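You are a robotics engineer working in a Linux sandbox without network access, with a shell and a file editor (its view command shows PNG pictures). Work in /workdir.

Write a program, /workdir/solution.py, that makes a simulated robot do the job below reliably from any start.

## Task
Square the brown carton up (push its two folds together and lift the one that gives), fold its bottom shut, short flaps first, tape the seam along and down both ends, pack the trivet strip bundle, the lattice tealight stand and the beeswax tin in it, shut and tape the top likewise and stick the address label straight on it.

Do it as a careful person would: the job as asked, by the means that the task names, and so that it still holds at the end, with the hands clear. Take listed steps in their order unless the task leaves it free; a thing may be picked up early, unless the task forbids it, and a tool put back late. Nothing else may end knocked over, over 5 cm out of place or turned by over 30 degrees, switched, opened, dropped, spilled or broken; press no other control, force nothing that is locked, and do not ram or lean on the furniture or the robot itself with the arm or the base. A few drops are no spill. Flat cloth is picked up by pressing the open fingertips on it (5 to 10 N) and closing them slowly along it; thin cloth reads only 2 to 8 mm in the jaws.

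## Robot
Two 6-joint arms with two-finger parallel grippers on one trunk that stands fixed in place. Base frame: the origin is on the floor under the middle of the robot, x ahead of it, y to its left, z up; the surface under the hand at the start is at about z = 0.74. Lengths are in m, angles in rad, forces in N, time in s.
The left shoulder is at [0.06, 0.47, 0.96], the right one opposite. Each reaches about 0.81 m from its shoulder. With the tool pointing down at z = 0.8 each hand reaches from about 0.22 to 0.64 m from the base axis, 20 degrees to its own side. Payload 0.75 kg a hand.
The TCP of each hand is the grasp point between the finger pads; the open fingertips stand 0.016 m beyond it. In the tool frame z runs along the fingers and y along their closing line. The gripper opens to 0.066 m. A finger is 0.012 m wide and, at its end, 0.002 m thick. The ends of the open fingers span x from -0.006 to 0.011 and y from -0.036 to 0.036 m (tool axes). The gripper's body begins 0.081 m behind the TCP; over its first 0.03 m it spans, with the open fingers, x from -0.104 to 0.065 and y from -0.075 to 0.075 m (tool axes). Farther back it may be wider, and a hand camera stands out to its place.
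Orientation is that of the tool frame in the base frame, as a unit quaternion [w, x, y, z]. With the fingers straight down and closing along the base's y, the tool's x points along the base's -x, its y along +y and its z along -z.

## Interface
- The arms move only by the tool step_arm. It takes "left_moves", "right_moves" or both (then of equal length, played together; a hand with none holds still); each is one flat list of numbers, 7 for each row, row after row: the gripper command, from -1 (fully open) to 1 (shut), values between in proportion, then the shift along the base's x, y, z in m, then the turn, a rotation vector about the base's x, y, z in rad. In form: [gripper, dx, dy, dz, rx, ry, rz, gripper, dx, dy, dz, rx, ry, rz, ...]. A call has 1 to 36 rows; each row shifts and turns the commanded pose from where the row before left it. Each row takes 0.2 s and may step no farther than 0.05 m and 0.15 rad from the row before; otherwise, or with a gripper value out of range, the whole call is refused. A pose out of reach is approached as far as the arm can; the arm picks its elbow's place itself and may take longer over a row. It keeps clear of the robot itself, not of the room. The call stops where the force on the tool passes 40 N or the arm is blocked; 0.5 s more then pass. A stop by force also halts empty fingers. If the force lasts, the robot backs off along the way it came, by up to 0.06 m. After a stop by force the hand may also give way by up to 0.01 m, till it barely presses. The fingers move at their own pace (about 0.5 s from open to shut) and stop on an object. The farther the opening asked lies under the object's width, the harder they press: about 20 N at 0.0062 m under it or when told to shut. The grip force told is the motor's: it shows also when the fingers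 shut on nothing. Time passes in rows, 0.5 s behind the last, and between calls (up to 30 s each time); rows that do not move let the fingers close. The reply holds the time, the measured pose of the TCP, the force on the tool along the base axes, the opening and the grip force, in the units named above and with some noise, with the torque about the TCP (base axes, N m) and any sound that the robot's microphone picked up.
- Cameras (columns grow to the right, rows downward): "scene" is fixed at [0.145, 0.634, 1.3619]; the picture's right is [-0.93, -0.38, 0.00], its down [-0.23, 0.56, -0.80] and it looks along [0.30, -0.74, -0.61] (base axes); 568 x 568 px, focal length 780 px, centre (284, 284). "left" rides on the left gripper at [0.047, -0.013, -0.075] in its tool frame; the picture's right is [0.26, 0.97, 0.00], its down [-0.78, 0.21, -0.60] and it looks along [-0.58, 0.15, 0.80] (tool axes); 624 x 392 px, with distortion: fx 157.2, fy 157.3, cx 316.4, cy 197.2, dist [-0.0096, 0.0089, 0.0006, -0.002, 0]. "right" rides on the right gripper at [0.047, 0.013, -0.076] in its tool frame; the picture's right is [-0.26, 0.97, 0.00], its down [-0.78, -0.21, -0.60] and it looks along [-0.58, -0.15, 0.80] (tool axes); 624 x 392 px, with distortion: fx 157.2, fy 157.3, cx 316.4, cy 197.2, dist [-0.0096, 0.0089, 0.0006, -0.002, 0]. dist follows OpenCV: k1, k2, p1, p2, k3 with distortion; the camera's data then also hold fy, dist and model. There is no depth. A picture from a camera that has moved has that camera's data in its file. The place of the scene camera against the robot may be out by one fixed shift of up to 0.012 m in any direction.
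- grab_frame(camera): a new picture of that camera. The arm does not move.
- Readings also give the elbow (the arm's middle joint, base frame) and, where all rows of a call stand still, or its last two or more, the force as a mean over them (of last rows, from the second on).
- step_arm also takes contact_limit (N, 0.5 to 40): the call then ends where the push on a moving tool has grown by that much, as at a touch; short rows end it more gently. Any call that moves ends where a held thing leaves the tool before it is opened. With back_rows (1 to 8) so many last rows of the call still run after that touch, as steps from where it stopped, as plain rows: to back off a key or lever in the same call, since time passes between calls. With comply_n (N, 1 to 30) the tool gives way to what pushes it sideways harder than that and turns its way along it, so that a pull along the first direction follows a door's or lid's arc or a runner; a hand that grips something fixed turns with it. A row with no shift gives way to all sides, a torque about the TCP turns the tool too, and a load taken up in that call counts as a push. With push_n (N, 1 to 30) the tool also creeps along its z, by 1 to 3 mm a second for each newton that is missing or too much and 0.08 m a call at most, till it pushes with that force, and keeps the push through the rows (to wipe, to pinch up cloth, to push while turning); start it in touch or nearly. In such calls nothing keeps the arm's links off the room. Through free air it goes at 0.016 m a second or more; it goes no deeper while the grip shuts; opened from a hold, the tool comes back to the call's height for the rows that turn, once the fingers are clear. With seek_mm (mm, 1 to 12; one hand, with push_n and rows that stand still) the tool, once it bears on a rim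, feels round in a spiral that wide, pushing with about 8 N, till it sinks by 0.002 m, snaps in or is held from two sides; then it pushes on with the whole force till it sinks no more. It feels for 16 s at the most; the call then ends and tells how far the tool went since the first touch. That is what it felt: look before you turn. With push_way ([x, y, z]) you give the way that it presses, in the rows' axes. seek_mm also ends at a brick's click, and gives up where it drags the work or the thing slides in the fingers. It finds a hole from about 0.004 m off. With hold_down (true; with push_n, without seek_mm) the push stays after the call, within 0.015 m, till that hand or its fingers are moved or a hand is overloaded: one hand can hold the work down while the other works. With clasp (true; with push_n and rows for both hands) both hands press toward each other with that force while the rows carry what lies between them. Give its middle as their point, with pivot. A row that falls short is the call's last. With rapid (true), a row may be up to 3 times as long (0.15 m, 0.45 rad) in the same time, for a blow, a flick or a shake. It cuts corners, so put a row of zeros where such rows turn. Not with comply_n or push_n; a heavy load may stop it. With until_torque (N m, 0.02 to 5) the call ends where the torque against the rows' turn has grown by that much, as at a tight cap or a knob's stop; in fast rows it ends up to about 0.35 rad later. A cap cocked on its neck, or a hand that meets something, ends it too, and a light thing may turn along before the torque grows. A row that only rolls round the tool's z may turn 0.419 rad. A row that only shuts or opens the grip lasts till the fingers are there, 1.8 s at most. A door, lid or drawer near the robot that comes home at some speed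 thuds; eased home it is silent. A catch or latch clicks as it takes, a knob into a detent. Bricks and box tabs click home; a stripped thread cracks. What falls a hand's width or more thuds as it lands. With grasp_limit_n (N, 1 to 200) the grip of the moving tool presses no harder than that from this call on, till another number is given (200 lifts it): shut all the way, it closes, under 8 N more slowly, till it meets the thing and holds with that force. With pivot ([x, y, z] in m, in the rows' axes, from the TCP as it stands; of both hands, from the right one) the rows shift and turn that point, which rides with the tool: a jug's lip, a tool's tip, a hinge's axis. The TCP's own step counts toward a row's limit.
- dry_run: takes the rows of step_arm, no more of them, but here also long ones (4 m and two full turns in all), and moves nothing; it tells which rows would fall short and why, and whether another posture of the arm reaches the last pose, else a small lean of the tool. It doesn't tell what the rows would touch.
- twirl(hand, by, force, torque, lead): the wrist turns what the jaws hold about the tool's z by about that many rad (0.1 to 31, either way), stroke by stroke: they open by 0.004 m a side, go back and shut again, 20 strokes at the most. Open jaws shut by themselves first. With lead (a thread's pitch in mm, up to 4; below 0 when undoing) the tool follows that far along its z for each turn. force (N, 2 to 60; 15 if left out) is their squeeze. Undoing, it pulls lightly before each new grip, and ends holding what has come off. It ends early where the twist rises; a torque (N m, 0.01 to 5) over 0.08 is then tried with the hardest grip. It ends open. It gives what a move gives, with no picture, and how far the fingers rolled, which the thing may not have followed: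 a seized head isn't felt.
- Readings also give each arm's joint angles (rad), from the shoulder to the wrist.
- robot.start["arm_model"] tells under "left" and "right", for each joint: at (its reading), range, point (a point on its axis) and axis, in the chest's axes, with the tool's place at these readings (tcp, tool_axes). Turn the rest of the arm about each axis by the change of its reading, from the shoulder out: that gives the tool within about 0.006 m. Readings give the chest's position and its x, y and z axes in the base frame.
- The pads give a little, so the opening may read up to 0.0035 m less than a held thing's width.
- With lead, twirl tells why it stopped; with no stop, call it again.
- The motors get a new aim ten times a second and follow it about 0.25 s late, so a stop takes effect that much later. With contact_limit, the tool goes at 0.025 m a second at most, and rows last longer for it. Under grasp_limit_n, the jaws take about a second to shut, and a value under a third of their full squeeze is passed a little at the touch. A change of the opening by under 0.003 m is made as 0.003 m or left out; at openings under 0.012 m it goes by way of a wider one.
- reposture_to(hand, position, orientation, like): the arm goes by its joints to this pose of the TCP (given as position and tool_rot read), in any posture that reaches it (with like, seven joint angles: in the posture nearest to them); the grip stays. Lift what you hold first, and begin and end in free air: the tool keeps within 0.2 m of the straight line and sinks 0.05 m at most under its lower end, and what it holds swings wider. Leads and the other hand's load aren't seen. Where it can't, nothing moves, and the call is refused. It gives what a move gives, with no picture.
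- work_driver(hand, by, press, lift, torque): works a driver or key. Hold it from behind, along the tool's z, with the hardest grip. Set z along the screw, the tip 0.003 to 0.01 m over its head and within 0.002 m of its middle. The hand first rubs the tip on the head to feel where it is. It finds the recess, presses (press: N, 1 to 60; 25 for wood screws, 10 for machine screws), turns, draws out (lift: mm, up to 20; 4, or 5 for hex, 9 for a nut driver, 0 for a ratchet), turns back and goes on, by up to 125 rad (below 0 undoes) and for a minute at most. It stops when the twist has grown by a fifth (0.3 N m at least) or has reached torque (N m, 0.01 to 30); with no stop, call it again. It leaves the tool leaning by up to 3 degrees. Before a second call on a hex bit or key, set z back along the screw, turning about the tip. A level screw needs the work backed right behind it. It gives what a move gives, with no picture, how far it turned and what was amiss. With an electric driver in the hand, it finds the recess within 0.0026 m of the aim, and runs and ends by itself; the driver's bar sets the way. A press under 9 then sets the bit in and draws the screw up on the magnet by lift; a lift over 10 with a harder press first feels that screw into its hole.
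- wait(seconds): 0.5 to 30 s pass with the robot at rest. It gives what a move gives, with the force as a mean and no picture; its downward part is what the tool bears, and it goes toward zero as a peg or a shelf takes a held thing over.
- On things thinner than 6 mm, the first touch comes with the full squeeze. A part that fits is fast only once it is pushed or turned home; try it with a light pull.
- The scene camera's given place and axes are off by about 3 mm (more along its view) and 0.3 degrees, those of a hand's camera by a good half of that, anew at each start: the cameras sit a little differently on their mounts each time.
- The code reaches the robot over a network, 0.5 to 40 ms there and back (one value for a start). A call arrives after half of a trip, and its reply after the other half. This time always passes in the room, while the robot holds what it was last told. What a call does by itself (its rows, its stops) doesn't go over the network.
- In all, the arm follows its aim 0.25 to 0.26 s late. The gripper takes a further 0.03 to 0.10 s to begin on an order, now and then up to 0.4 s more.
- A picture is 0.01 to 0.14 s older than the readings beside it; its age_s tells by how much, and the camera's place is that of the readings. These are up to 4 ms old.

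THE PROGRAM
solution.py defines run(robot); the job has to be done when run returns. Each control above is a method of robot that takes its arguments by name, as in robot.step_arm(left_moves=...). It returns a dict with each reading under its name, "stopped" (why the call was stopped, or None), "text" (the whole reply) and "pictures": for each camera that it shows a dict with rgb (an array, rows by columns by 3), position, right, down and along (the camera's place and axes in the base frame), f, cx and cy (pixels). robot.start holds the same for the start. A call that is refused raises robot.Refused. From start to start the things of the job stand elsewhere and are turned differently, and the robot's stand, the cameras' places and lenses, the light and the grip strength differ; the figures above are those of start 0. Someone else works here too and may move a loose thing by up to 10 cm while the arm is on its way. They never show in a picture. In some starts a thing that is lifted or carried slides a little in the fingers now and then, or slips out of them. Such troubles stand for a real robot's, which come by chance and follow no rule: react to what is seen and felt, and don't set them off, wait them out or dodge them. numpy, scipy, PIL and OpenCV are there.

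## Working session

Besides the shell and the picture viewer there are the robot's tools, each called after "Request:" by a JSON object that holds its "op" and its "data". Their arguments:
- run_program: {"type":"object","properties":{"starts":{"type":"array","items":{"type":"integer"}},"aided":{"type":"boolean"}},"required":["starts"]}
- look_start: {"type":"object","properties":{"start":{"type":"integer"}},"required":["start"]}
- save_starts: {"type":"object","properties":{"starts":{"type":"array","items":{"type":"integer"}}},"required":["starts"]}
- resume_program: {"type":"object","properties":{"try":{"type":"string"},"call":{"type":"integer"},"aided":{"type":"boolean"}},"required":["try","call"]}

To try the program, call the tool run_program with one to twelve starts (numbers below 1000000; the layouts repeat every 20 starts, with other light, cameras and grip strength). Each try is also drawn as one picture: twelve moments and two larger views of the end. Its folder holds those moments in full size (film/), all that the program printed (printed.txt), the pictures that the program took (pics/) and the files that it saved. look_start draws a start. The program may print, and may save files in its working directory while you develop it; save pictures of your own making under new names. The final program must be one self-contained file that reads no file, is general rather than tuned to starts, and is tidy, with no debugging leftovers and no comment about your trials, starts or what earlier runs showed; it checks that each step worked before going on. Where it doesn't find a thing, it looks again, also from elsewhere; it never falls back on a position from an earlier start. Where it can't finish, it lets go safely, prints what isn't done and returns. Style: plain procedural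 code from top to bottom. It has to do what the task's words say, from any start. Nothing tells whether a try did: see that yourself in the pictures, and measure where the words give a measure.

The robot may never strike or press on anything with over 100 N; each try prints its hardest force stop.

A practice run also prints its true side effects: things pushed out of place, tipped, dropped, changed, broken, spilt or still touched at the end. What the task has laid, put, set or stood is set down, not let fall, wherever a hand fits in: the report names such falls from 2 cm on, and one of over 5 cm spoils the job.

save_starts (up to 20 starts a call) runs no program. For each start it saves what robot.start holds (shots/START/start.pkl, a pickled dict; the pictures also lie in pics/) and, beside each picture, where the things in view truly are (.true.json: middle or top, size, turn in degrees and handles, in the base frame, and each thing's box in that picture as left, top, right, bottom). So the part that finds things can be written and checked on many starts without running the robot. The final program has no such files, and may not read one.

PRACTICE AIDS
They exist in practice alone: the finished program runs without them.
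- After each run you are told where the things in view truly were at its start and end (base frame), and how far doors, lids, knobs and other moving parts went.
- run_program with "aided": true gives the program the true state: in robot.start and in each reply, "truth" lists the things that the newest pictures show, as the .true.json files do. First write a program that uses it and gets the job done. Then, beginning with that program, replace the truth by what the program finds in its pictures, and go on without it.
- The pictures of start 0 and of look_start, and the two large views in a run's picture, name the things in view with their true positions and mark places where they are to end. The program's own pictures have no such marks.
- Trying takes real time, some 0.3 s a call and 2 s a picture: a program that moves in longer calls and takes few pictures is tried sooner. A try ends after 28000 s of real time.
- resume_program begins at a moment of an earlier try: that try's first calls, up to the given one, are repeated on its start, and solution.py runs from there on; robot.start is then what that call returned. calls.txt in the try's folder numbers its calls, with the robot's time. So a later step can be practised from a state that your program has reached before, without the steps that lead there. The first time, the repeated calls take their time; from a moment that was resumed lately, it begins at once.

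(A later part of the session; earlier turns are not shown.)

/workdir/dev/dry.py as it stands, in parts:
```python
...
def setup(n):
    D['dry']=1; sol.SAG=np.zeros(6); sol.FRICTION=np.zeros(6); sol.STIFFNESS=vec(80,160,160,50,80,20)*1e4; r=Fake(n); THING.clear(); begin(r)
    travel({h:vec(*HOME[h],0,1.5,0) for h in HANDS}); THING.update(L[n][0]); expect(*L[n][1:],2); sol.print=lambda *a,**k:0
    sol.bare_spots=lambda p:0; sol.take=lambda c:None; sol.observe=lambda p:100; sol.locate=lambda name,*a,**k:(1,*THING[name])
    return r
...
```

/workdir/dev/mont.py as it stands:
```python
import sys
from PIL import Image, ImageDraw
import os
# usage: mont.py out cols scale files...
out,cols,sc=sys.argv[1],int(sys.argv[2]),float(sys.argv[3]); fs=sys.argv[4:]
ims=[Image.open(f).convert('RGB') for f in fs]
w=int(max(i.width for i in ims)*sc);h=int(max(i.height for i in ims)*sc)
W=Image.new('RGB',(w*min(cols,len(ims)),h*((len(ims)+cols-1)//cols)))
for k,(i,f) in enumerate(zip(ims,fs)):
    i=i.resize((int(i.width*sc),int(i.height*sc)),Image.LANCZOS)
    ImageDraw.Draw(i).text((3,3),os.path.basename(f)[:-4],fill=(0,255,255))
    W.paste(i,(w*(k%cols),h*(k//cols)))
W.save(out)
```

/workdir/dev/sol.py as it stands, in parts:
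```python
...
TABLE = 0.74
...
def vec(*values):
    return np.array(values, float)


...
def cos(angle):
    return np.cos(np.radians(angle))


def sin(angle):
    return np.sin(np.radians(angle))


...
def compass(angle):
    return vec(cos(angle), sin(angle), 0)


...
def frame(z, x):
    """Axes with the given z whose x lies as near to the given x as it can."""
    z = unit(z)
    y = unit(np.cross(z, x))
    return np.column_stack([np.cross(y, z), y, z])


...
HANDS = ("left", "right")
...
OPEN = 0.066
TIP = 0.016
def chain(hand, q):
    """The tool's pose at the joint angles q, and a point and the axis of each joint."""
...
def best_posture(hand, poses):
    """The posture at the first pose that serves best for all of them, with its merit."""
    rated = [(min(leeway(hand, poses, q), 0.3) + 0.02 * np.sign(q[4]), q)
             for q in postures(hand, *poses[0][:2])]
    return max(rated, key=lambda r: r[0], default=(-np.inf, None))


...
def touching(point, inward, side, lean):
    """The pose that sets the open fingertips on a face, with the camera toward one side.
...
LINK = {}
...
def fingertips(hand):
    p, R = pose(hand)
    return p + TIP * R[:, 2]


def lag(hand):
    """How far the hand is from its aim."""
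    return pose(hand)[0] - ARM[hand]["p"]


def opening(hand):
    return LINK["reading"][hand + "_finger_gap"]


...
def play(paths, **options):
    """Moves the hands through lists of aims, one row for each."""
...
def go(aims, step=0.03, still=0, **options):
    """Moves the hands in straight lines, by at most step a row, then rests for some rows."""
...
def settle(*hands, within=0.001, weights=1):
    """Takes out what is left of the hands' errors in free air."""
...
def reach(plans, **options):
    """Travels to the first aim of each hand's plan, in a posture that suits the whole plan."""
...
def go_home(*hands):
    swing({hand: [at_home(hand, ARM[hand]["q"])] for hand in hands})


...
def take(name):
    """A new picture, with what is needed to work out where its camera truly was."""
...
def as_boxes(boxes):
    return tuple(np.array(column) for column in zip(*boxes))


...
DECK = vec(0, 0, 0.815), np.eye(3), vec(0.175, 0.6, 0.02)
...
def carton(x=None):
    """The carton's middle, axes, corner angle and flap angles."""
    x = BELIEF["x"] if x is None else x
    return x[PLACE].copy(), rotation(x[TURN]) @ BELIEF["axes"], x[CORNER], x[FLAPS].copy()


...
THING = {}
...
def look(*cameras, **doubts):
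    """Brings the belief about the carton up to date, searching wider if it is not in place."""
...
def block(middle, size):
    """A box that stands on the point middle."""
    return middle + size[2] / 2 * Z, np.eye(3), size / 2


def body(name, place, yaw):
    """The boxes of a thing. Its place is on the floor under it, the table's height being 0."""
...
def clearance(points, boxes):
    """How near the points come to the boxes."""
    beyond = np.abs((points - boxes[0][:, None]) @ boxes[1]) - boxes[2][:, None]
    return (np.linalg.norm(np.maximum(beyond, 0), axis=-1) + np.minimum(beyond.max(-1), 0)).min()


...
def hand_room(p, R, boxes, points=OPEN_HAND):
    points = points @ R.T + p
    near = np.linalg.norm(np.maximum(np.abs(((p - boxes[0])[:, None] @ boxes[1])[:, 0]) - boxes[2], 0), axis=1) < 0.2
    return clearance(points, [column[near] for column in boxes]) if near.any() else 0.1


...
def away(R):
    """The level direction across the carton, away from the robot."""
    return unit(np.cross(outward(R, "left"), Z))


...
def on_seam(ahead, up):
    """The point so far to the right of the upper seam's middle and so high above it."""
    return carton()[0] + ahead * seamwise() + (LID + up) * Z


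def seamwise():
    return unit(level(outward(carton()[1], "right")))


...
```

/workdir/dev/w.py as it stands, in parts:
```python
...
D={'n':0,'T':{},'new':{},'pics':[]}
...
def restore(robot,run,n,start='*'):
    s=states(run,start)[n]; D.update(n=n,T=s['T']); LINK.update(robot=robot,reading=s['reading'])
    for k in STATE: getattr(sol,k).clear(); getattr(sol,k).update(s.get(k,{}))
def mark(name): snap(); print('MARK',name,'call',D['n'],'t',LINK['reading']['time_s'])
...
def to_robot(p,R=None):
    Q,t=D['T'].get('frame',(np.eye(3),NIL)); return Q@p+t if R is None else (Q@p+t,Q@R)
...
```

```bash
cd /workdir; dev/p 170
```

```text
082_start35
approach n=402 0.325 -0.175 0.792 yaw -92 c 89 f -61 -1 -54 1 89 91 91 93 | err -0 1 -0 a 0.3 c -0
 lever -56 [0.0 [-6 -2 3] 1.7 [4 -4 -2]]
 lever -49 [0.4 [-7 -2 2] 2.3 [2 -3 -1]]
 lever -42 [1.3 [-8 -2 -0] 1.6 [1 -2 0]]
 lever -35 [1.9 [-7 -2 2] 3.0 [3 -2 -2]]
 lever -28 [2.4 [-5 -2 2] 2.5 [0 -2 -1]]
 lever -21 [2.4 [-1 -1 4] 3.9 [2 -1 -2]]
 lever -14 [2.3 [3 1 3] 3.5 [-2 1 -2]]
 lever -6 [2.5 [2 1 2] 3.0 [-2 1 -2]]
 lever 1 [2.4 [4 2 2] 2.7 [-2 1 -3]]
 lever 8 [2.1 [4 1 1] 2.1 [-2 1 -3]]
 lever 15 [3.7 [-1 2 1] 2.2 [-0 -0 -2]]
unsplay n=423 0.318 -0.172 0.792 yaw -102 c 89 f -6 -1 -1 1 89 92 92 93 | err -0 2 -0 a 0.3 c -0
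MARK u1 call 423 t 753.6
approach n=426 0.319 -0.173 0.793 yaw -102 c 89 f -6 -1 -1 1 89 92 91 91 | err 0 2 1 a 0.5 c -0
 short [[0.7 3.6 -3.3] [2 3 -1] [-0.7 -3.6 -3.3] [0 0 -1]]
 short [[1 5.1 -4.7] [2 3 2] [-1 -5.1 -4.7] [1 1 2]]
MARK short call 434 t 802.5
approach n=438 0.316 -0.170 0.793 yaw -102 c 89 f -6 85 -1 85 89 91 91 91 | err -1 2 1 a 0.4 c 0
turn_carton n=448 0.318 -0.169 0.794 yaw -177 c 89 f -6 85 -1 85 89 91 91 91 | err -0 2 1 a 0.4 c 0
MARK t1 call 448 t 829.6
approach n=452 0.318 -0.169 0.792 yaw -177 c 89 f -6 86 -0 85 89 91 91 91 | err -1 1 0 a 0.5 c 0
 long -6 -8 [[-2 1 0] [-1 -2 -0]]
 long 1 -1 [[-3 -0 2] [-1 -2 1]]
 long 7 9 [[-6 -3 3] [-1 0 1]]
 long 13 16 [[-7 -4 3] [-2 1 -1]]
 long 20 22 [[-6 -2 1] [-2 1 -1]]
 long 26 27 [[-6 -1 0] [-2 -1 -1]]
 long 32 34 [[-6 -0 -1] [-2 -2 -1]]
 long 39 40 [[-6 1 -2] [-2 -3 -2]]
 long 45 47 [[-6 1 -3] [-2 -3 -2]]
 long 55 57 [[-6 -0 -1] [-2 -1 0]]
 long 70 71 [[-6 -3 2] [-2 2 2]]
 long 85 85 [[-6 -3 1] [-2 1 1]]
 long 96 87 [[-4 -4 7] [-0 3 9]]
MARK long call 470 t 880.2
approach n=474 0.318 -0.166 0.793 yaw -178 c 89 f 48 88 53 86 89 91 91 91 | err -1 2 0 a 0.3 c -1
turn_carton n=481 0.321 -0.168 0.793 yaw 93 c 89 f 48 89 53 87 89 91 91 91 | err -0 1 1 a 0.4 c 0
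MARK t2 call 481 t 905.0
gun n=490 h [-7 -1 19] swing -3 twist -1 err [-4 4 3]
hold_flaps n=495 0.320 -0.169 0.792 yaw 93 c 89 f 48 88 53 88 89 91 91 91 | err -0 1 0 a 0.4 c 0
hold_flaps n=503 0.322 -0.169 0.792 yaw 93 c 89 f 90 90 90 90 89 91 91 91 | err 0 1 0 a 0.6 c -0
gun n=505 h [-8 -1 21] swing 0 twist -1 err [-1 1 -1]
 heard 509 rip
 heard 510 rip rip rip
gun n=515 h [-7 0 21] swing -1 twist -2 err [-1 1 -1]
 heard 519 rip
gun n=520 h [-7 -1 20] swing -2 twist -7 err [0 2 1]
 heard 521 rip
 heard 525 rip
gun n=527 h [-7 -1 20] swing -2 twist -8 err [0 3 2]
 heard 528 rip
 heard 530 snap
tape_half n=532 0.325 -0.173 0.793 yaw 91 c 89 f 90 90 90 90 89 91 91 91 | err 0 1 0 a 0.3 c 0
 tape [0.75 0.71 0.66 0.58 0.47 0.4 0.62 0.6 0.61]
MARK half1 call 538 t 996.4
approach n=542 0.324 -0.172 0.792 yaw 92 c 89 f 90 90 90 90 89 91 91 91 | err -1 2 -0 a 0.5 c 0
turn_carton n=549 0.322 -0.168 0.792 yaw 2 c 89 f 90 90 90 90 89 91 91 91 | err -1 1 0 a 0.4 c 0
approach n=553 0.322 -0.168 0.792 yaw 2 c 89 f 90 89 89 90 89 91 91 91 | err -1 2 -0 a 0.2 c -0
turn_carton n=562 0.319 -0.169 0.792 yaw -89 c 89 f 90 89 90 90 89 91 91 91 | err -0 2 0 a 0.5 c 0
MARK t4 call 562 t 1042.7
gun n=572 h [-9 -1 21] swing 11 twist -1 err [-5 4 3]
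hold_flaps n=577 0.319 -0.170 0.792 yaw -89 c 89 f 90 89 90 90 89 91 91 91 | err 0 1 -0 a 0.5 c 0
hold_flaps n=582 0.320 -0.171 0.792 yaw -89 c 89 f 90 90 90 90 89 91 91 91 | err 0 2 0 a 0.5 c 0
gun n=584 h [-11 -0 23] swing 11 twist -1 err [-3 1 -1]
 heard 586 rip
 heard 588 rip rip rip
gun n=593 h [-10 -1 22] swing 9 twist -2 err [-3 1 1]
 heard 597 rip
gun n=598 h [-10 -1 21] swing 8 twist -8 err [-1 2 1]
 heard 601 rip
gun n=603 h [-10 -2 21] swing 8 twist -7 err [-0 1 1]
 heard 604 rip
 heard 606 snap
tape_half n=608 0.322 -0.176 0.793 yaw -90 c 89 f 90 90 90 90 89 91 91 91 | err 1 1 0 a 0.4 c 0
 tape [0.76 0.71 0.67 0.61 0.53 0.48 0.65 0.59 0.57]
MARK half2 call 614 t 1130.1
```

View /workdir/runs/082_start35/film.png

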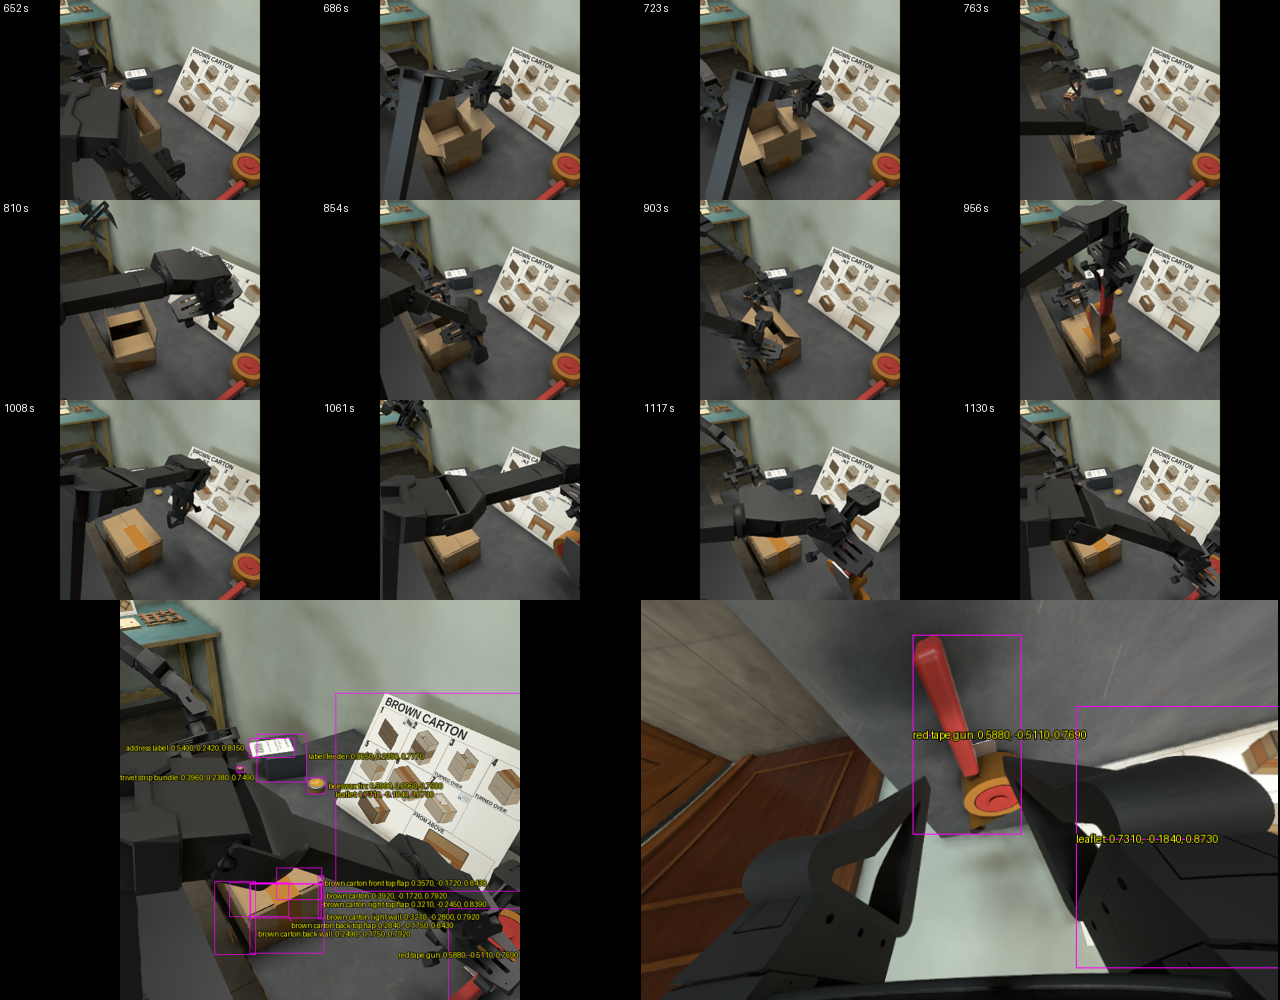

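```bash
cd /workdir
cat > dev/src/j_label.py <<'E'
# ---------------------------------------------------------------- the label

LABEL, FEEDER = 0.114, 0.075


def pinch_aim(middle, way, pitch, side, back=0.0, gap=None):
    """The left fingertips above and below the near end of a label that lies in a direction."""
    R = frame(cos(pitch) * way - sin(pitch) * Z, side * np.cross(Z, way))
    return middle - (LABEL / 2 - 0.016) * way - R @ vec(0.0025, 0, TIP + back), R, gap


E
dev/build; cat > /tmp/d10.py <<'E'
import sys; sys.path.insert(0,'/workdir/dev')
from dry import *
for n in range(20):
    r=setup(n); place,yaw=THING['label']; o='%2d %s %3d'%(n,place[:2].round(2),yaw)
    boxes=as_boxes([DECK,block(vec(.5,0,.64),vec(1,2,.1))]+body('leaflet',*THING['leaflet']))
    for side in (1,-1):
        o+=' |'
        for pitch in (15,25,35):
            m=place+(TABLE+FEEDER)*Z; u=compass(yaw)
            path=[pinch_aim(m,u,pitch,side,b) for b in (0.05,0)]+[pinch_aim(m+0.06*Z,u,pitch,side)]
            end=vec(.30,-.17,.87)
            path+=[pinch_aim(m+t*(end-m)+0.06*Z,compass(yaw+t*(-90-yaw)),pitch,side) for t in np.linspace(0,1,10)]+[pinch_aim(end-0.02*Z,-Y,pitch,side)]
            mer,q=best_posture('left',path)
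            if q is None: o+=' none'; continue
            pts=chain('left',q)[2]; w=np.array([pts[4]+t*(pts[2]-pts[4]) for t in np.linspace(0,1,8)]+[pts[5]])
            o+=' %.2f/%.0f/%.0f'%(mer,1000*hand_room(*path[0][:2],boxes),1000*clearance(w,as_boxes([DECK])))
    print(o)
E
python3 /tmp/d10.py
```

```text
 0 [0.55 0.12]  29 | 0.05/41/122 0.13/59/157 -0.35/71/198 | 0.07/41/121 0.15/59/156 -1.61/71/197
 1 [0.54 0.1 ]  -6 | 0.28/41/81 0.19/59/122 -0.08/71/168 | 0.28/41/81 0.15/59/123 -0.45/71/168
 2 [0.61 0.18] -13 | 0.28/41/156 0.25/59/188 -0.02/71/229 | 0.28/41/157 0.15/59/189 -0.45/71/229
 3 [0.59 0.11]  -1 | 0.28/41/129 0.19/59/164 -0.08/71/206 | 0.28/41/129 0.15/59/164 -0.45/71/206
 4 [0.6  0.04]  24 | none none none | none none none
 5 [0.53 0.14]  17 | 0.27/41/88 0.18/59/128 -0.05/71/172 | 0.28/41/86 0.15/59/127 -0.45/71/171
 6 [0.5  0.19]   0 | 0.28/41/58 0.22/59/104 -0.05/71/150 | 0.28/41/58 0.15/59/104 -0.45/71/150
 7 [0.44 0.12]  -1 | 0.28/-0/49 0.20/28/89 -0.05/39/116 | 0.28/-0/49 0.15/28/89 -0.45/39/116
 8 [0.52 0.11]   4 | 0.28/41/70 0.18/59/113 -0.08/71/160 | 0.28/41/70 0.15/59/113 -0.45/71/159
 9 [0.49 0.15]   1 | 0.28/41/51 0.21/59/97 -0.06/71/142 | 0.28/41/51 0.15/59/97 -0.45/71/142
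10 [0.48 0.25]   1 | 0.28/41/50 0.25/59/97 -0.01/71/142 | 0.28/41/50 0.15/59/97 -0.45/71/142
11 [0.57 0.13] -11 | 0.28/41/111 0.22/59/148 -0.06/71/192 | 0.28/41/112 0.15/59/149 -0.45/71/192
12 [0.44 0.2 ]  -1 | 0.28/-0/49 0.23/25/87 -0.02/37/114 | 0.28/-0/49 0.15/25/87 -0.45/37/114
13 [0.58 0.16]   4 | 0.28/41/118 0.20/59/154 -0.08/71/197 | 0.28/41/117 0.15/59/153 -0.45/71/197
14 [0.52 0.1 ]  18 | 0.18/41/81 0.16/59/122 -0.35/71/167 | 0.19/41/80 0.15/59/121 -1.61/71/166
15 [0.55 0.24] -17 | 0.28/41/99 0.28/59/137 0.04/71/181 | 0.28/41/100 0.15/59/138 -0.45/71/182
16 [0.5  0.07] -19 | 0.28/41/62 0.21/59/107 -0.07/71/153 | 0.28/41/63 0.15/59/108 -0.45/71/153
17 [0.53 0.08]  26 | -0.00/41/102 0.08/59/139 -0.35/71/182 | 0.02/41/100 0.10/59/137 -1.61/71/180
18 [0.6  0.14]  27 | 0.06/41/155 0.13/59/189 -0.35/71/225 | 0.07/41/155 0.15/59/188 -1.61/71/225
19 [0.55 0.08]  10 | 0.20/41/95 0.16/59/134 -0.35/71/178 | 0.21/41/94 0.15/59/133 -1.61/71/178
```

```bash
cd /workdir; cat > solution.py <<'E'
import sys; sys.path.insert(0,'/workdir/dev')
from w import *
def tl(tag,cams=('left','scene')):
    T={}
    for c in cams: T.update(take(c)['truth'])
    t=T.get('address label'); r=LINK['reading']
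    print(tag,D['n'],'tips',fingertips('left').round(3),'gap',opening('left'),r['left_grip_force'],'lag',(lag('left')*1000).round(),t and (to_robot(np.array(t['centre'])).round(3),t['yaw'],t['tilt'],t['size'],t['foot_top_z']))
def body_():
    go_home(*HANDS)
    place,yaw=THING['label']; m=place+(TABLE+FEEDER)*Z; u=compass(yaw)
    reach({'left':[(pinch_aim(m,u,20,1,0.04)[0]+0.08*Z,pinch_aim(m,u,20,1)[1],OPEN),pinch_aim(m,u,20,1)]})
    tl('over')
    go({'left':pinch_aim(m-0.03*u,u,20,1,0,0.024)}); settle('left',within=0.001); tl('before')
    go({'left':pinch_aim(m,u,20,1)},step=0.01); settle('left',within=0.001); tl('in'); mark('in')
    go({'left':(None,None,0)},still=3); tl('shut')
    go({'left':pinch_aim(m-0.02*u+0.015*Z,u,20,1)},step=0.005,free=False); tl('pull')
    go({'left':pinch_aim(m-0.04*u+0.05*Z,u,20,1)},step=0.008,free=False); tl('up')
    go({'left':pinch_aim(m-0.04*u+0.1*Z,u,20,1)},step=0.01,free=False); tl('up2'); mark('lifted')
    end=vec(.345,-.17,.91)
    play({'left':[pinch_aim(m+t*(end-0.1*Z-m)+0.1*Z-(1-t)*0.04*u,compass(yaw+t*(-90-yaw)),20,1) for t in np.linspace(0,1,20)]})
    reach({'right':[(vec(.33,-.3,.97),frame(vec(0,.5,-1),-Y),OPEN)]}); tl('there',('left','right','scene')); mark('there')
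@guard
def run(robot):
    restore(robot,82,614); body_()
E
```

```text
(no output)
```

Request:
{"op": "resume_program", "data": {"try": "082_start35", "call": 614, "aided": true}}

```text
start 35: the program ran to its end; ended at 1170 s after 33 calls; force stops 0; side effects: order label is still touched; picture: runs/083_start35/film.png
truly, at the start (base frame, m): brown carton middle [0.34, -0.105, 0.742], turned -87.0 degrees; trivet strip bundle middle [0.396, 0.238, 0.749], turned 41.0 degrees; brown carton inside top [0.295, -0.108, 0.813], turned -87.0 degrees; lattice tealight stand middle [0.342, 0.079, 0.76], turned 33.0 degrees; beeswax tin middle [0.599, 0.096, 0.75], turned 4.0 degrees; address label middle [0.54, 0.242, 0.815], turned -106.0 degrees; brown carton left wall middle [0.338, -0.07, 0.748], turned to 2.0 degrees (shut 90.0, open 0.0); brown carton left top flap middle [0.42, -0.066, 0.748], turned to 0.0 degrees (shut 90.0, open 0.0); brown carton left bottom flap middle [0.255, -0.074, 0.748], turned to 0.0 degrees (shut 90.0, open 0.0); brown carton front top flap middle [0.426, -0.101, 0.742], turned to 0.0 degrees (shut 90.0, open 0.0); brown carton front bottom flap middle [0.253, -0.11, 0.742], turned to 0.0 degrees (shut 90.0, open 0.0); brown carton back wall middle [0.347, -0.245, 0.751], turned to 178.0 degrees (shut 90.0, open 0.0); brown carton back top flap middle [0.433, -0.241, 0.751], turned to 0.0 degrees (shut 90.0, open 0.0); brown carton back bottom flap middle [0.261, -0.249, 0.751], turned to 0.0 degrees (shut 90.0, open 0.0); brown carton right wall middle [0.349, -0.28, 0.744], turned to 2.0 degrees (shut 90.0, open 0.0); brown carton right top flap middle [0.431, -0.276, 0.744], turned to -0.0 degrees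 (shut 90.0, open 0.0)
truly, at the end (base frame, m): brown carton middle [0.392, -0.169, 0.792], turned -89.0 degrees; trivet strip bundle middle [0.396, 0.238, 0.749], turned 41.0 degrees; address label middle [0.345, -0.16, 0.88], turned -179.0 degrees; brown carton left top flap middle [0.32, -0.1, 0.839], turned to 90.0 degrees (shut 90.0, open 0.0); brown carton front top flap middle [0.356, -0.17, 0.843], turned to 90.3 degrees (shut 90.0, open 0.0); brown carton back top flap middle [0.284, -0.173, 0.843], turned to 90.3 degrees (shut 90.0, open 0.0); brown carton left wall middle [0.319, -0.064, 0.792], turned to 89.2 degrees (shut 90.0, open 0.0); brown carton right top flap middle [0.321, -0.242, 0.839], turned to 90.0 degrees (shut 90.0, open 0.0); brown carton back wall middle [0.249, -0.173, 0.792], turned to 90.8 degrees (shut 90.0, open 0.0); brown carton right wall middle [0.322, -0.278, 0.792], turned to 89.2 degrees (shut 90.0, open 0.0); leaflet middle [0.731, -0.184, 0.873], turned -81.0 degrees; red tape gun middle [0.589, -0.51, 0.769], turned 4.0 degrees; label feeder middle [0.565, 0.235, 0.777], turned -106.0 degrees
truly, parts that move: brown carton left wall turns from 90 (shut) to 0 (open) degrees: 2 at the start, 2 to 89.2 on the way, 89.2 at the end; brown carton left top flap turns from 90 (shut) to 0 (open) degrees: 0 at the start, 0 to 140.4 on the way, 90 at the end; brown carton left bottom flap turns from 90 (shut) to 0 (open) degrees: 0 at the start, 0 to 89.8 on the way, 89.7 at the end; brown carton front top flap turns from 90 (shut) to 0 (open) degrees: 0 at the start, -61.4 to 90.4 on the way, 90.3 at the end; brown carton front bottom flap turns from 90 (shut) to 0 (open) degrees: 0 at the start, 0 to 90.1 on the way, 90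 at the end; brown carton back wall turns from 90 (shut) to 0 (open) degrees: 178 at the start, 90.8 to 178 on the way, 90.8 at the end; brown carton back top flap turns from 90 (shut) to 0 (open) degrees: 0 at the start, -54 to 90.3 on the way, 90.3 at the end; brown carton back bottom flap turns from 90 (shut) to 0 (open) degrees: 0 at the start, 0 to 90.2 on the way, 90 at the end
```

```bash
cd /workdir; dev/p 200; ls runs/083_start35/pics/*.png
```

```text
083_start35
over 621 tips [0.472 0.256 0.912] gap 0.0655 0.0 lag [0 1 3] [0.547 0.235 0.815] -106.0 0 [0.076 0.114 0.0] [0.814 0.816]
before 627 tips [0.478 0.253 0.816] gap 0.0242 0.1 lag [-0 -0 1] [0.547 0.235 0.815] -106.0 0 [0.076 0.114 0.0] [0.814 0.816]
in 630 tips [0.506 0.246 0.815] gap 0.0242 0.1 lag [-1 1 0] [0.547 0.235 0.815] -106.0 0 [0.076 0.114 0.0] [0.814 0.816]
MARK in call 630 t 1154.8
shut 633 tips [0.509 0.244 0.823] gap 0.0003 23.8 lag [2 -1 8] [0.549 0.235 0.821] -106.0 0 [0.076 0.114 0.0] [0.815 0.827]
pull 636 tips [0.487 0.251 0.828] gap 0.0 24.6 lag [-1 0 -2] [0.526 0.242 0.823] -106.0 4 [0.076 0.114 0.0] [0.815 0.832]
up 639 tips [0.467 0.258 0.861] gap 0.0 24.5 lag [-2 1 -4] [0.503 0.25 0.84 ] -106.0 29 [0.076 0.114 0.0] [0.815 0.865]
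up2 642 tips [0.466 0.255 0.912] gap 0.0 24.3 lag [-3 -2 -3] [0.5 0.247 0.887] -106.0 35 [0.076 0.114 0.0] [0.857 0.917]
MARK lifted call 642 t 1161.9
there 647 tips [0.34 -0.131 0.903] gap 0.0 24.5 lag [-2 -2 -7] [0.346 -0.164 0.88 ] -179.0 35 [0.076 0.114 0.0] [0.85 0.91]
MARK there call 647 t 1170.2
runs/083_start35/pics/693_left.png
runs/083_start35/pics/694_scene.png
runs/083_start35/pics/699_left.png
runs/083_start35/pics/700_scene.png
runs/083_start35/pics/702_left.png
runs/083_start35/pics/703_scene.png
runs/083_start35/pics/705_left.png
runs/083_start35/pics/706_scene.png
runs/083_start35/pics/708_left.png
runs/083_start35/pics/709_scene.png
runs/083_start35/pics/711_left.png
runs/083_start35/pics/712_scene.png
runs/083_start35/pics/714_left.png
runs/083_start35/pics/715_scene.png
runs/083_start35/pics/718_left.png
runs/083_start35/pics/719_right.png
runs/083_start35/pics/720_scene.png
```

```bash
cd /workdir/runs/083_start35/pics; python3 /workdir/dev/mont.py /tmp/m.png 3 0.75 693_left.png 702_left.png 705_left.png 711_left.png 718_left.png 719_right.png 709_scene.png 712_scene.png 720_scene.png
```

```text
(no output)
```

View /tmp/m.png

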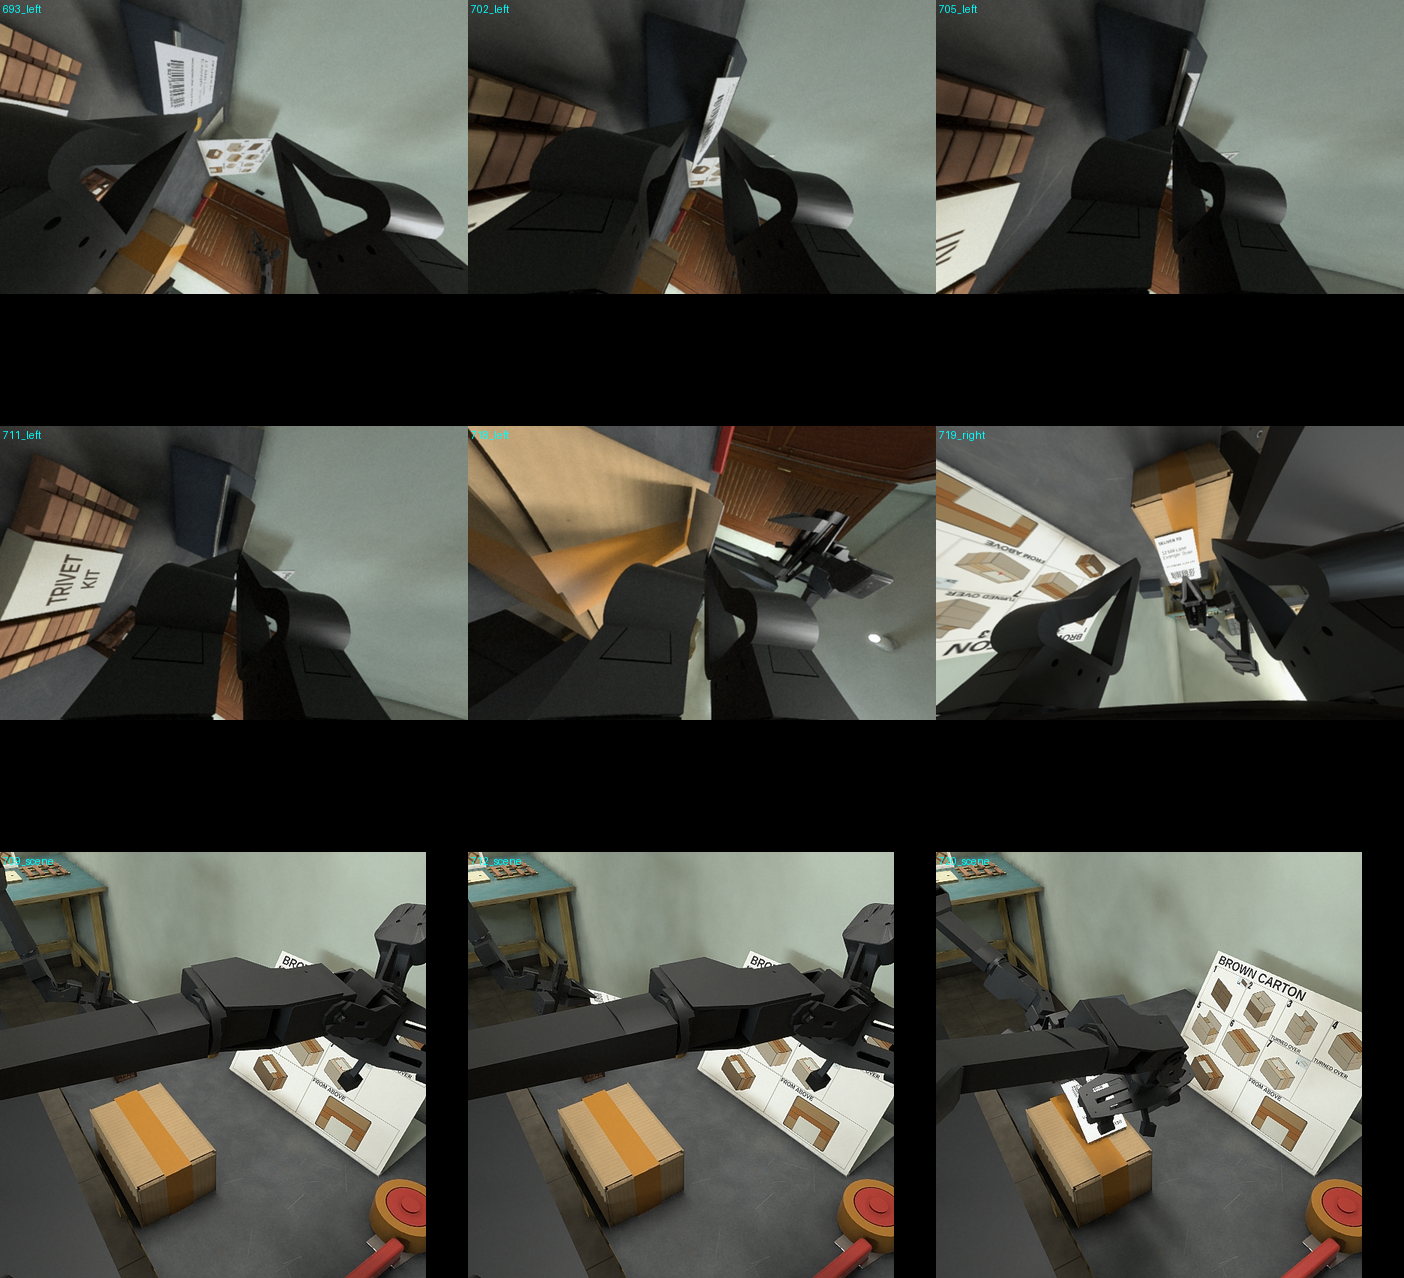

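```bash
cd /workdir; cat > solution.py <<'E'
import sys; sys.path.insert(0,'/workdir/dev')
from w import *
def tl(tag,cams=('right',)):
    T={}
    for c in cams: T.update(take(c)['truth'])
    t=T.get('address label'); r=LINK['reading']
    print(tag,D['n'],'tips',fingertips('left').round(3),'gap',opening('left'),'lag',[(lag(h)*1000).round() for h in HANDS],t and (to_robot(np.array(t['centre'])).round(3),t['yaw'],t['tilt'],t['foot_top_z']))
def body_():
    look('right',slide=0.001)
    u=seamwise(); v=away(carton()[1]); m=on_seam(0,0)+0.031*v; print('goal',m)
    def arc(h,gap=None,back=0): return pinch_aim(m+(0.098-np.sqrt(0.098**2-h*h))*u+h*Z,u,20,1,back,gap)
    def dab(a,up,gap,f=0): return *touching(m+a*u+up*Z,-Z,u,15),gap,-f*Z
    go({'left':arc(0.062)}); settle('left'); tl('a')
    for h in (0.05,0.035,0.02,0.008):
        go({'left':arc(h)},step=0.004,free=False); tl('h%.3f'%h)
    mark('laid')
    go({'right':dab(0.04,0.03,0.04)}); settle('right',within=0.002); tl('over',('right','left'))
    go({'right':dab(0.04,0,0.04,5)},step=0.008,still=2); tl('press',('right','left'))
    go({'left':arc(0.01,0.012)},still=2,free=False); tl('open',('right','left'))
    go({'left':arc(0.01,0.012,0.03)},step=0.005,free=False); tl('out',('right','left'))
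    go({'left':arc(0.01,OPEN,0.1)}); go({'right':dab(0.04,0.06,OPEN)}); tl('free',('right','left','scene')); mark('free')
    play({'right':[dab(a,up,g,f) for a in np.linspace(0.048,-0.048,6) for g in (0.056,0.02) for up,f in ((0.008,0),(0.008,0),(0,3),(0,5),(0,5),(0.008,0))]},free=False)
    go({'right':dab(0.04,0.06,OPEN)}); tl('dabbed',('right','left','scene')); go_home(*HANDS); tl('end',('scene',))
@guard
def run(robot):
    restore(robot,83,647); body_()
E
```

```text
(no output)
```

Request:
{"op": "resume_program", "data": {"try": "083_start35", "call": 647, "aided": true}}

```text
start 35: the program ran to its end; ended at 1213 s after 42 calls; force stops 0; side effects: none; picture: runs/084_start35/film.png
truly, at the start (base frame, m): brown carton middle [0.34, -0.105, 0.742], turned -87.0 degrees; trivet strip bundle middle [0.396, 0.238, 0.749], turned 41.0 degrees; brown carton inside top [0.295, -0.108, 0.813], turned -87.0 degrees; lattice tealight stand middle [0.342, 0.079, 0.76], turned 33.0 degrees; beeswax tin middle [0.599, 0.096, 0.75], turned 4.0 degrees; address label middle [0.54, 0.242, 0.815], turned -106.0 degrees; brown carton left wall middle [0.338, -0.07, 0.748], turned to 2.0 degrees (shut 90.0, open 0.0); brown carton left top flap middle [0.42, -0.066, 0.748], turned to 0.0 degrees (shut 90.0, open 0.0); brown carton left bottom flap middle [0.255, -0.074, 0.748], turned to 0.0 degrees (shut 90.0, open 0.0); brown carton front top flap middle [0.426, -0.101, 0.742], turned to 0.0 degrees (shut 90.0, open 0.0); brown carton front bottom flap middle [0.253, -0.11, 0.742], turned to 0.0 degrees (shut 90.0, open 0.0); brown carton back wall middle [0.347, -0.245, 0.751], turned to 178.0 degrees (shut 90.0, open 0.0); brown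 carton back top flap middle [0.433, -0.241, 0.751], turned to 0.0 degrees (shut 90.0, open 0.0); brown carton back bottom flap middle [0.261, -0.249, 0.751], turned to 0.0 degrees (shut 90.0, open 0.0); brown carton right wall middle [0.349, -0.28, 0.744], turned to 2.0 degrees (shut 90.0, open 0.0); brown carton right top flap middle [0.431, -0.276, 0.744], turned to -0.0 degrees (shut 90.0, open 0.0)
truly, at the end (base frame, m): brown carton middle [0.384, -0.171, 0.792], turned -93.0 degrees; lattice tealight stand middle [0.377, 0.127, 0.76], turned 1.0 degrees; address label middle [0.348, -0.168, 0.845], turned 178.0 degrees; red tape gun middle [0.589, -0.51, 0.769], turned 4.0 degrees; brown carton right top flap middle [0.308, -0.239, 0.839], turned to 90.0 degrees (shut 90.0, open 0.0); brown carton right wall middle [0.307, -0.275, 0.792], turned to 89.2 degrees (shut 90.0, open 0.0); brown carton front top flap middle [0.348, -0.169, 0.843], turned to 90.3 degrees (shut 90.0, open 0.0); brown carton back top flap middle [0.276, -0.167, 0.843], turned to 90.3 degrees (shut 90.0, open 0.0); brown carton right bottom flap middle [0.308, -0.239, 0.745], turned to 89.7 degrees (shut 90.0, open 0.0)
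truly, parts that move: brown carton left wall turns from 90 (shut) to 0 (open) degrees: 2 at the start, 2 to 89.2 on the way, 89.2 at the end; brown carton left top flap turns from 90 (shut) to 0 (open) degrees: 0 at the start, 0 to 90 on the way, 90 at the end; brown carton left bottom flap turns from 90 (shut) to 0 (open) degrees: 0 at the start, 0 to 89.7 on the way, 89.7 at the end; brown carton front top flap turns from 90 (shut) to 0 (open) degrees: 0 at the start, 0 to 90.3 on the way, 90.3 at the end; brown carton front bottom flap turns from 90 (shut) to 0 (open) degrees: 0 at the start, 0 to 90 on the way, 90 at the end; brown carton back wall turns from 90 (shut) to 0 (open) degrees: 178 at the start, 90.8 to 178 on the way, 90.8 at the end; brown carton back top flap turns from 90 (shut) to 0 (open) degrees: 0 at the start, 0 to 90.3 on the way, 90.3 at the end; brown carton back bottom flap turns from 90 (shut) to 0 (open) degrees: 0 at the start, 0 to 0 on the way, 0 at the end
```

```bash
cd /workdir; dev/p 200; cd runs/084_start35/pics; ls *.png | tr '\n' ' '; python3 /workdir/dev/mont.py /tmp/m.png 3 0.75 $(ls *_right.png | sed -n '6p;8p;9p;10p;11p;12p') $(ls *_left.png | sed -n '2p;3p;4p')
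```

```text
084_start35
body_ n=648 0.321 -0.173 0.793 yaw -90 c 89 f 90 90 90 90 89 91 91 91 | err -1 1 1 a 0.1 c 0
goal [0.3521 -0.1732 0.8452]
a 653 tips [0.35 -0.154 0.905] gap 0.0 lag [[1 0 -3] [5 2 2]] [0.356 -0.187 0.882] -179.0 35 [0.852 0.911]
h0.050 655 tips [0.351 -0.147 0.898] gap 0.0 lag [[2 -1 3] [5 1 2]] [0.357 -0.18 0.875] -179.0 34 [0.846 0.904]
h0.035 657 tips [0.35 -0.141 0.889] gap 0.0 lag [[1 -2 8] [5 1 2]] [0.356 -0.176 0.87 ] -179.0 29 [0.844 0.895]
h0.020 659 tips [0.351 -0.135 0.873] gap 0.0 lag [[1 -1 8] [5 1 2]] [0.357 -0.175 0.862] -179.0 19 [0.844 0.879]
h0.008 661 tips [0.351 -0.134 0.86 ] gap 0.0 lag [[2 -1 7] [5 1 1]] [0.357 -0.174 0.855] -179.0 11 [0.844 0.866]
MARK laid call 661 t 1179.5
over 666 tips [0.351 -0.133 0.859] gap 0.0 lag [[2 -1 6] [1 0 -2]] [0.357 -0.174 0.855] -179.0 9 [0.845 0.865]
press 669 tips [0.352 -0.133 0.859] gap 0.0 lag [[2 -0 5] [-1 1 -0]] [0.357 -0.173 0.855] -179.0 12 [0.844 0.865]
open 672 tips [0.351 -0.132 0.856] gap 0.0122 lag [[2 1 0] [-1 1 -0]] [0.358 -0.172 0.85 ] -179.0 8 [0.844 0.855]
out 675 tips [0.351 -0.105 0.868] gap 0.0122 lag [[2 -0 3] [-1 1 -0]] [0.358 -0.172 0.847] -179.0 6 [0.844 0.85]
free 680 tips [0.352 -0.036 0.894] gap 0.0658 lag [[2 3 4] [-1 2 -1]] [0.361 -0.172 0.845] -180.0 0 [0.844 0.845]
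MARK free call 680 t 1190.3
dabbed 687 tips [0.351 -0.036 0.896] gap 0.0658 lag [[2 3 6] [2 -0 -3]] [0.349 -0.172 0.845] 178.0 0 [0.845 0.845]
end 689 tips [0.338 0.052 1.291] gap 0.0658 lag [[-5 3 8] [-1 1 -1]] [0.349 -0.172 0.845] 178.0 0 [0.845 0.845]
722_scene.png 723_right.png 728_right.png 730_right.png 732_right.png 734_right.png 736_right.png 740_right.png 741_left.png 743_right.png 744_left.png 746_right.png 747_left.png 749_right.png 750_left.png 753_right.png 754_left.png 755_scene.png 760_right.png 761_left.png 762_scene.png 764_scene.png 
```

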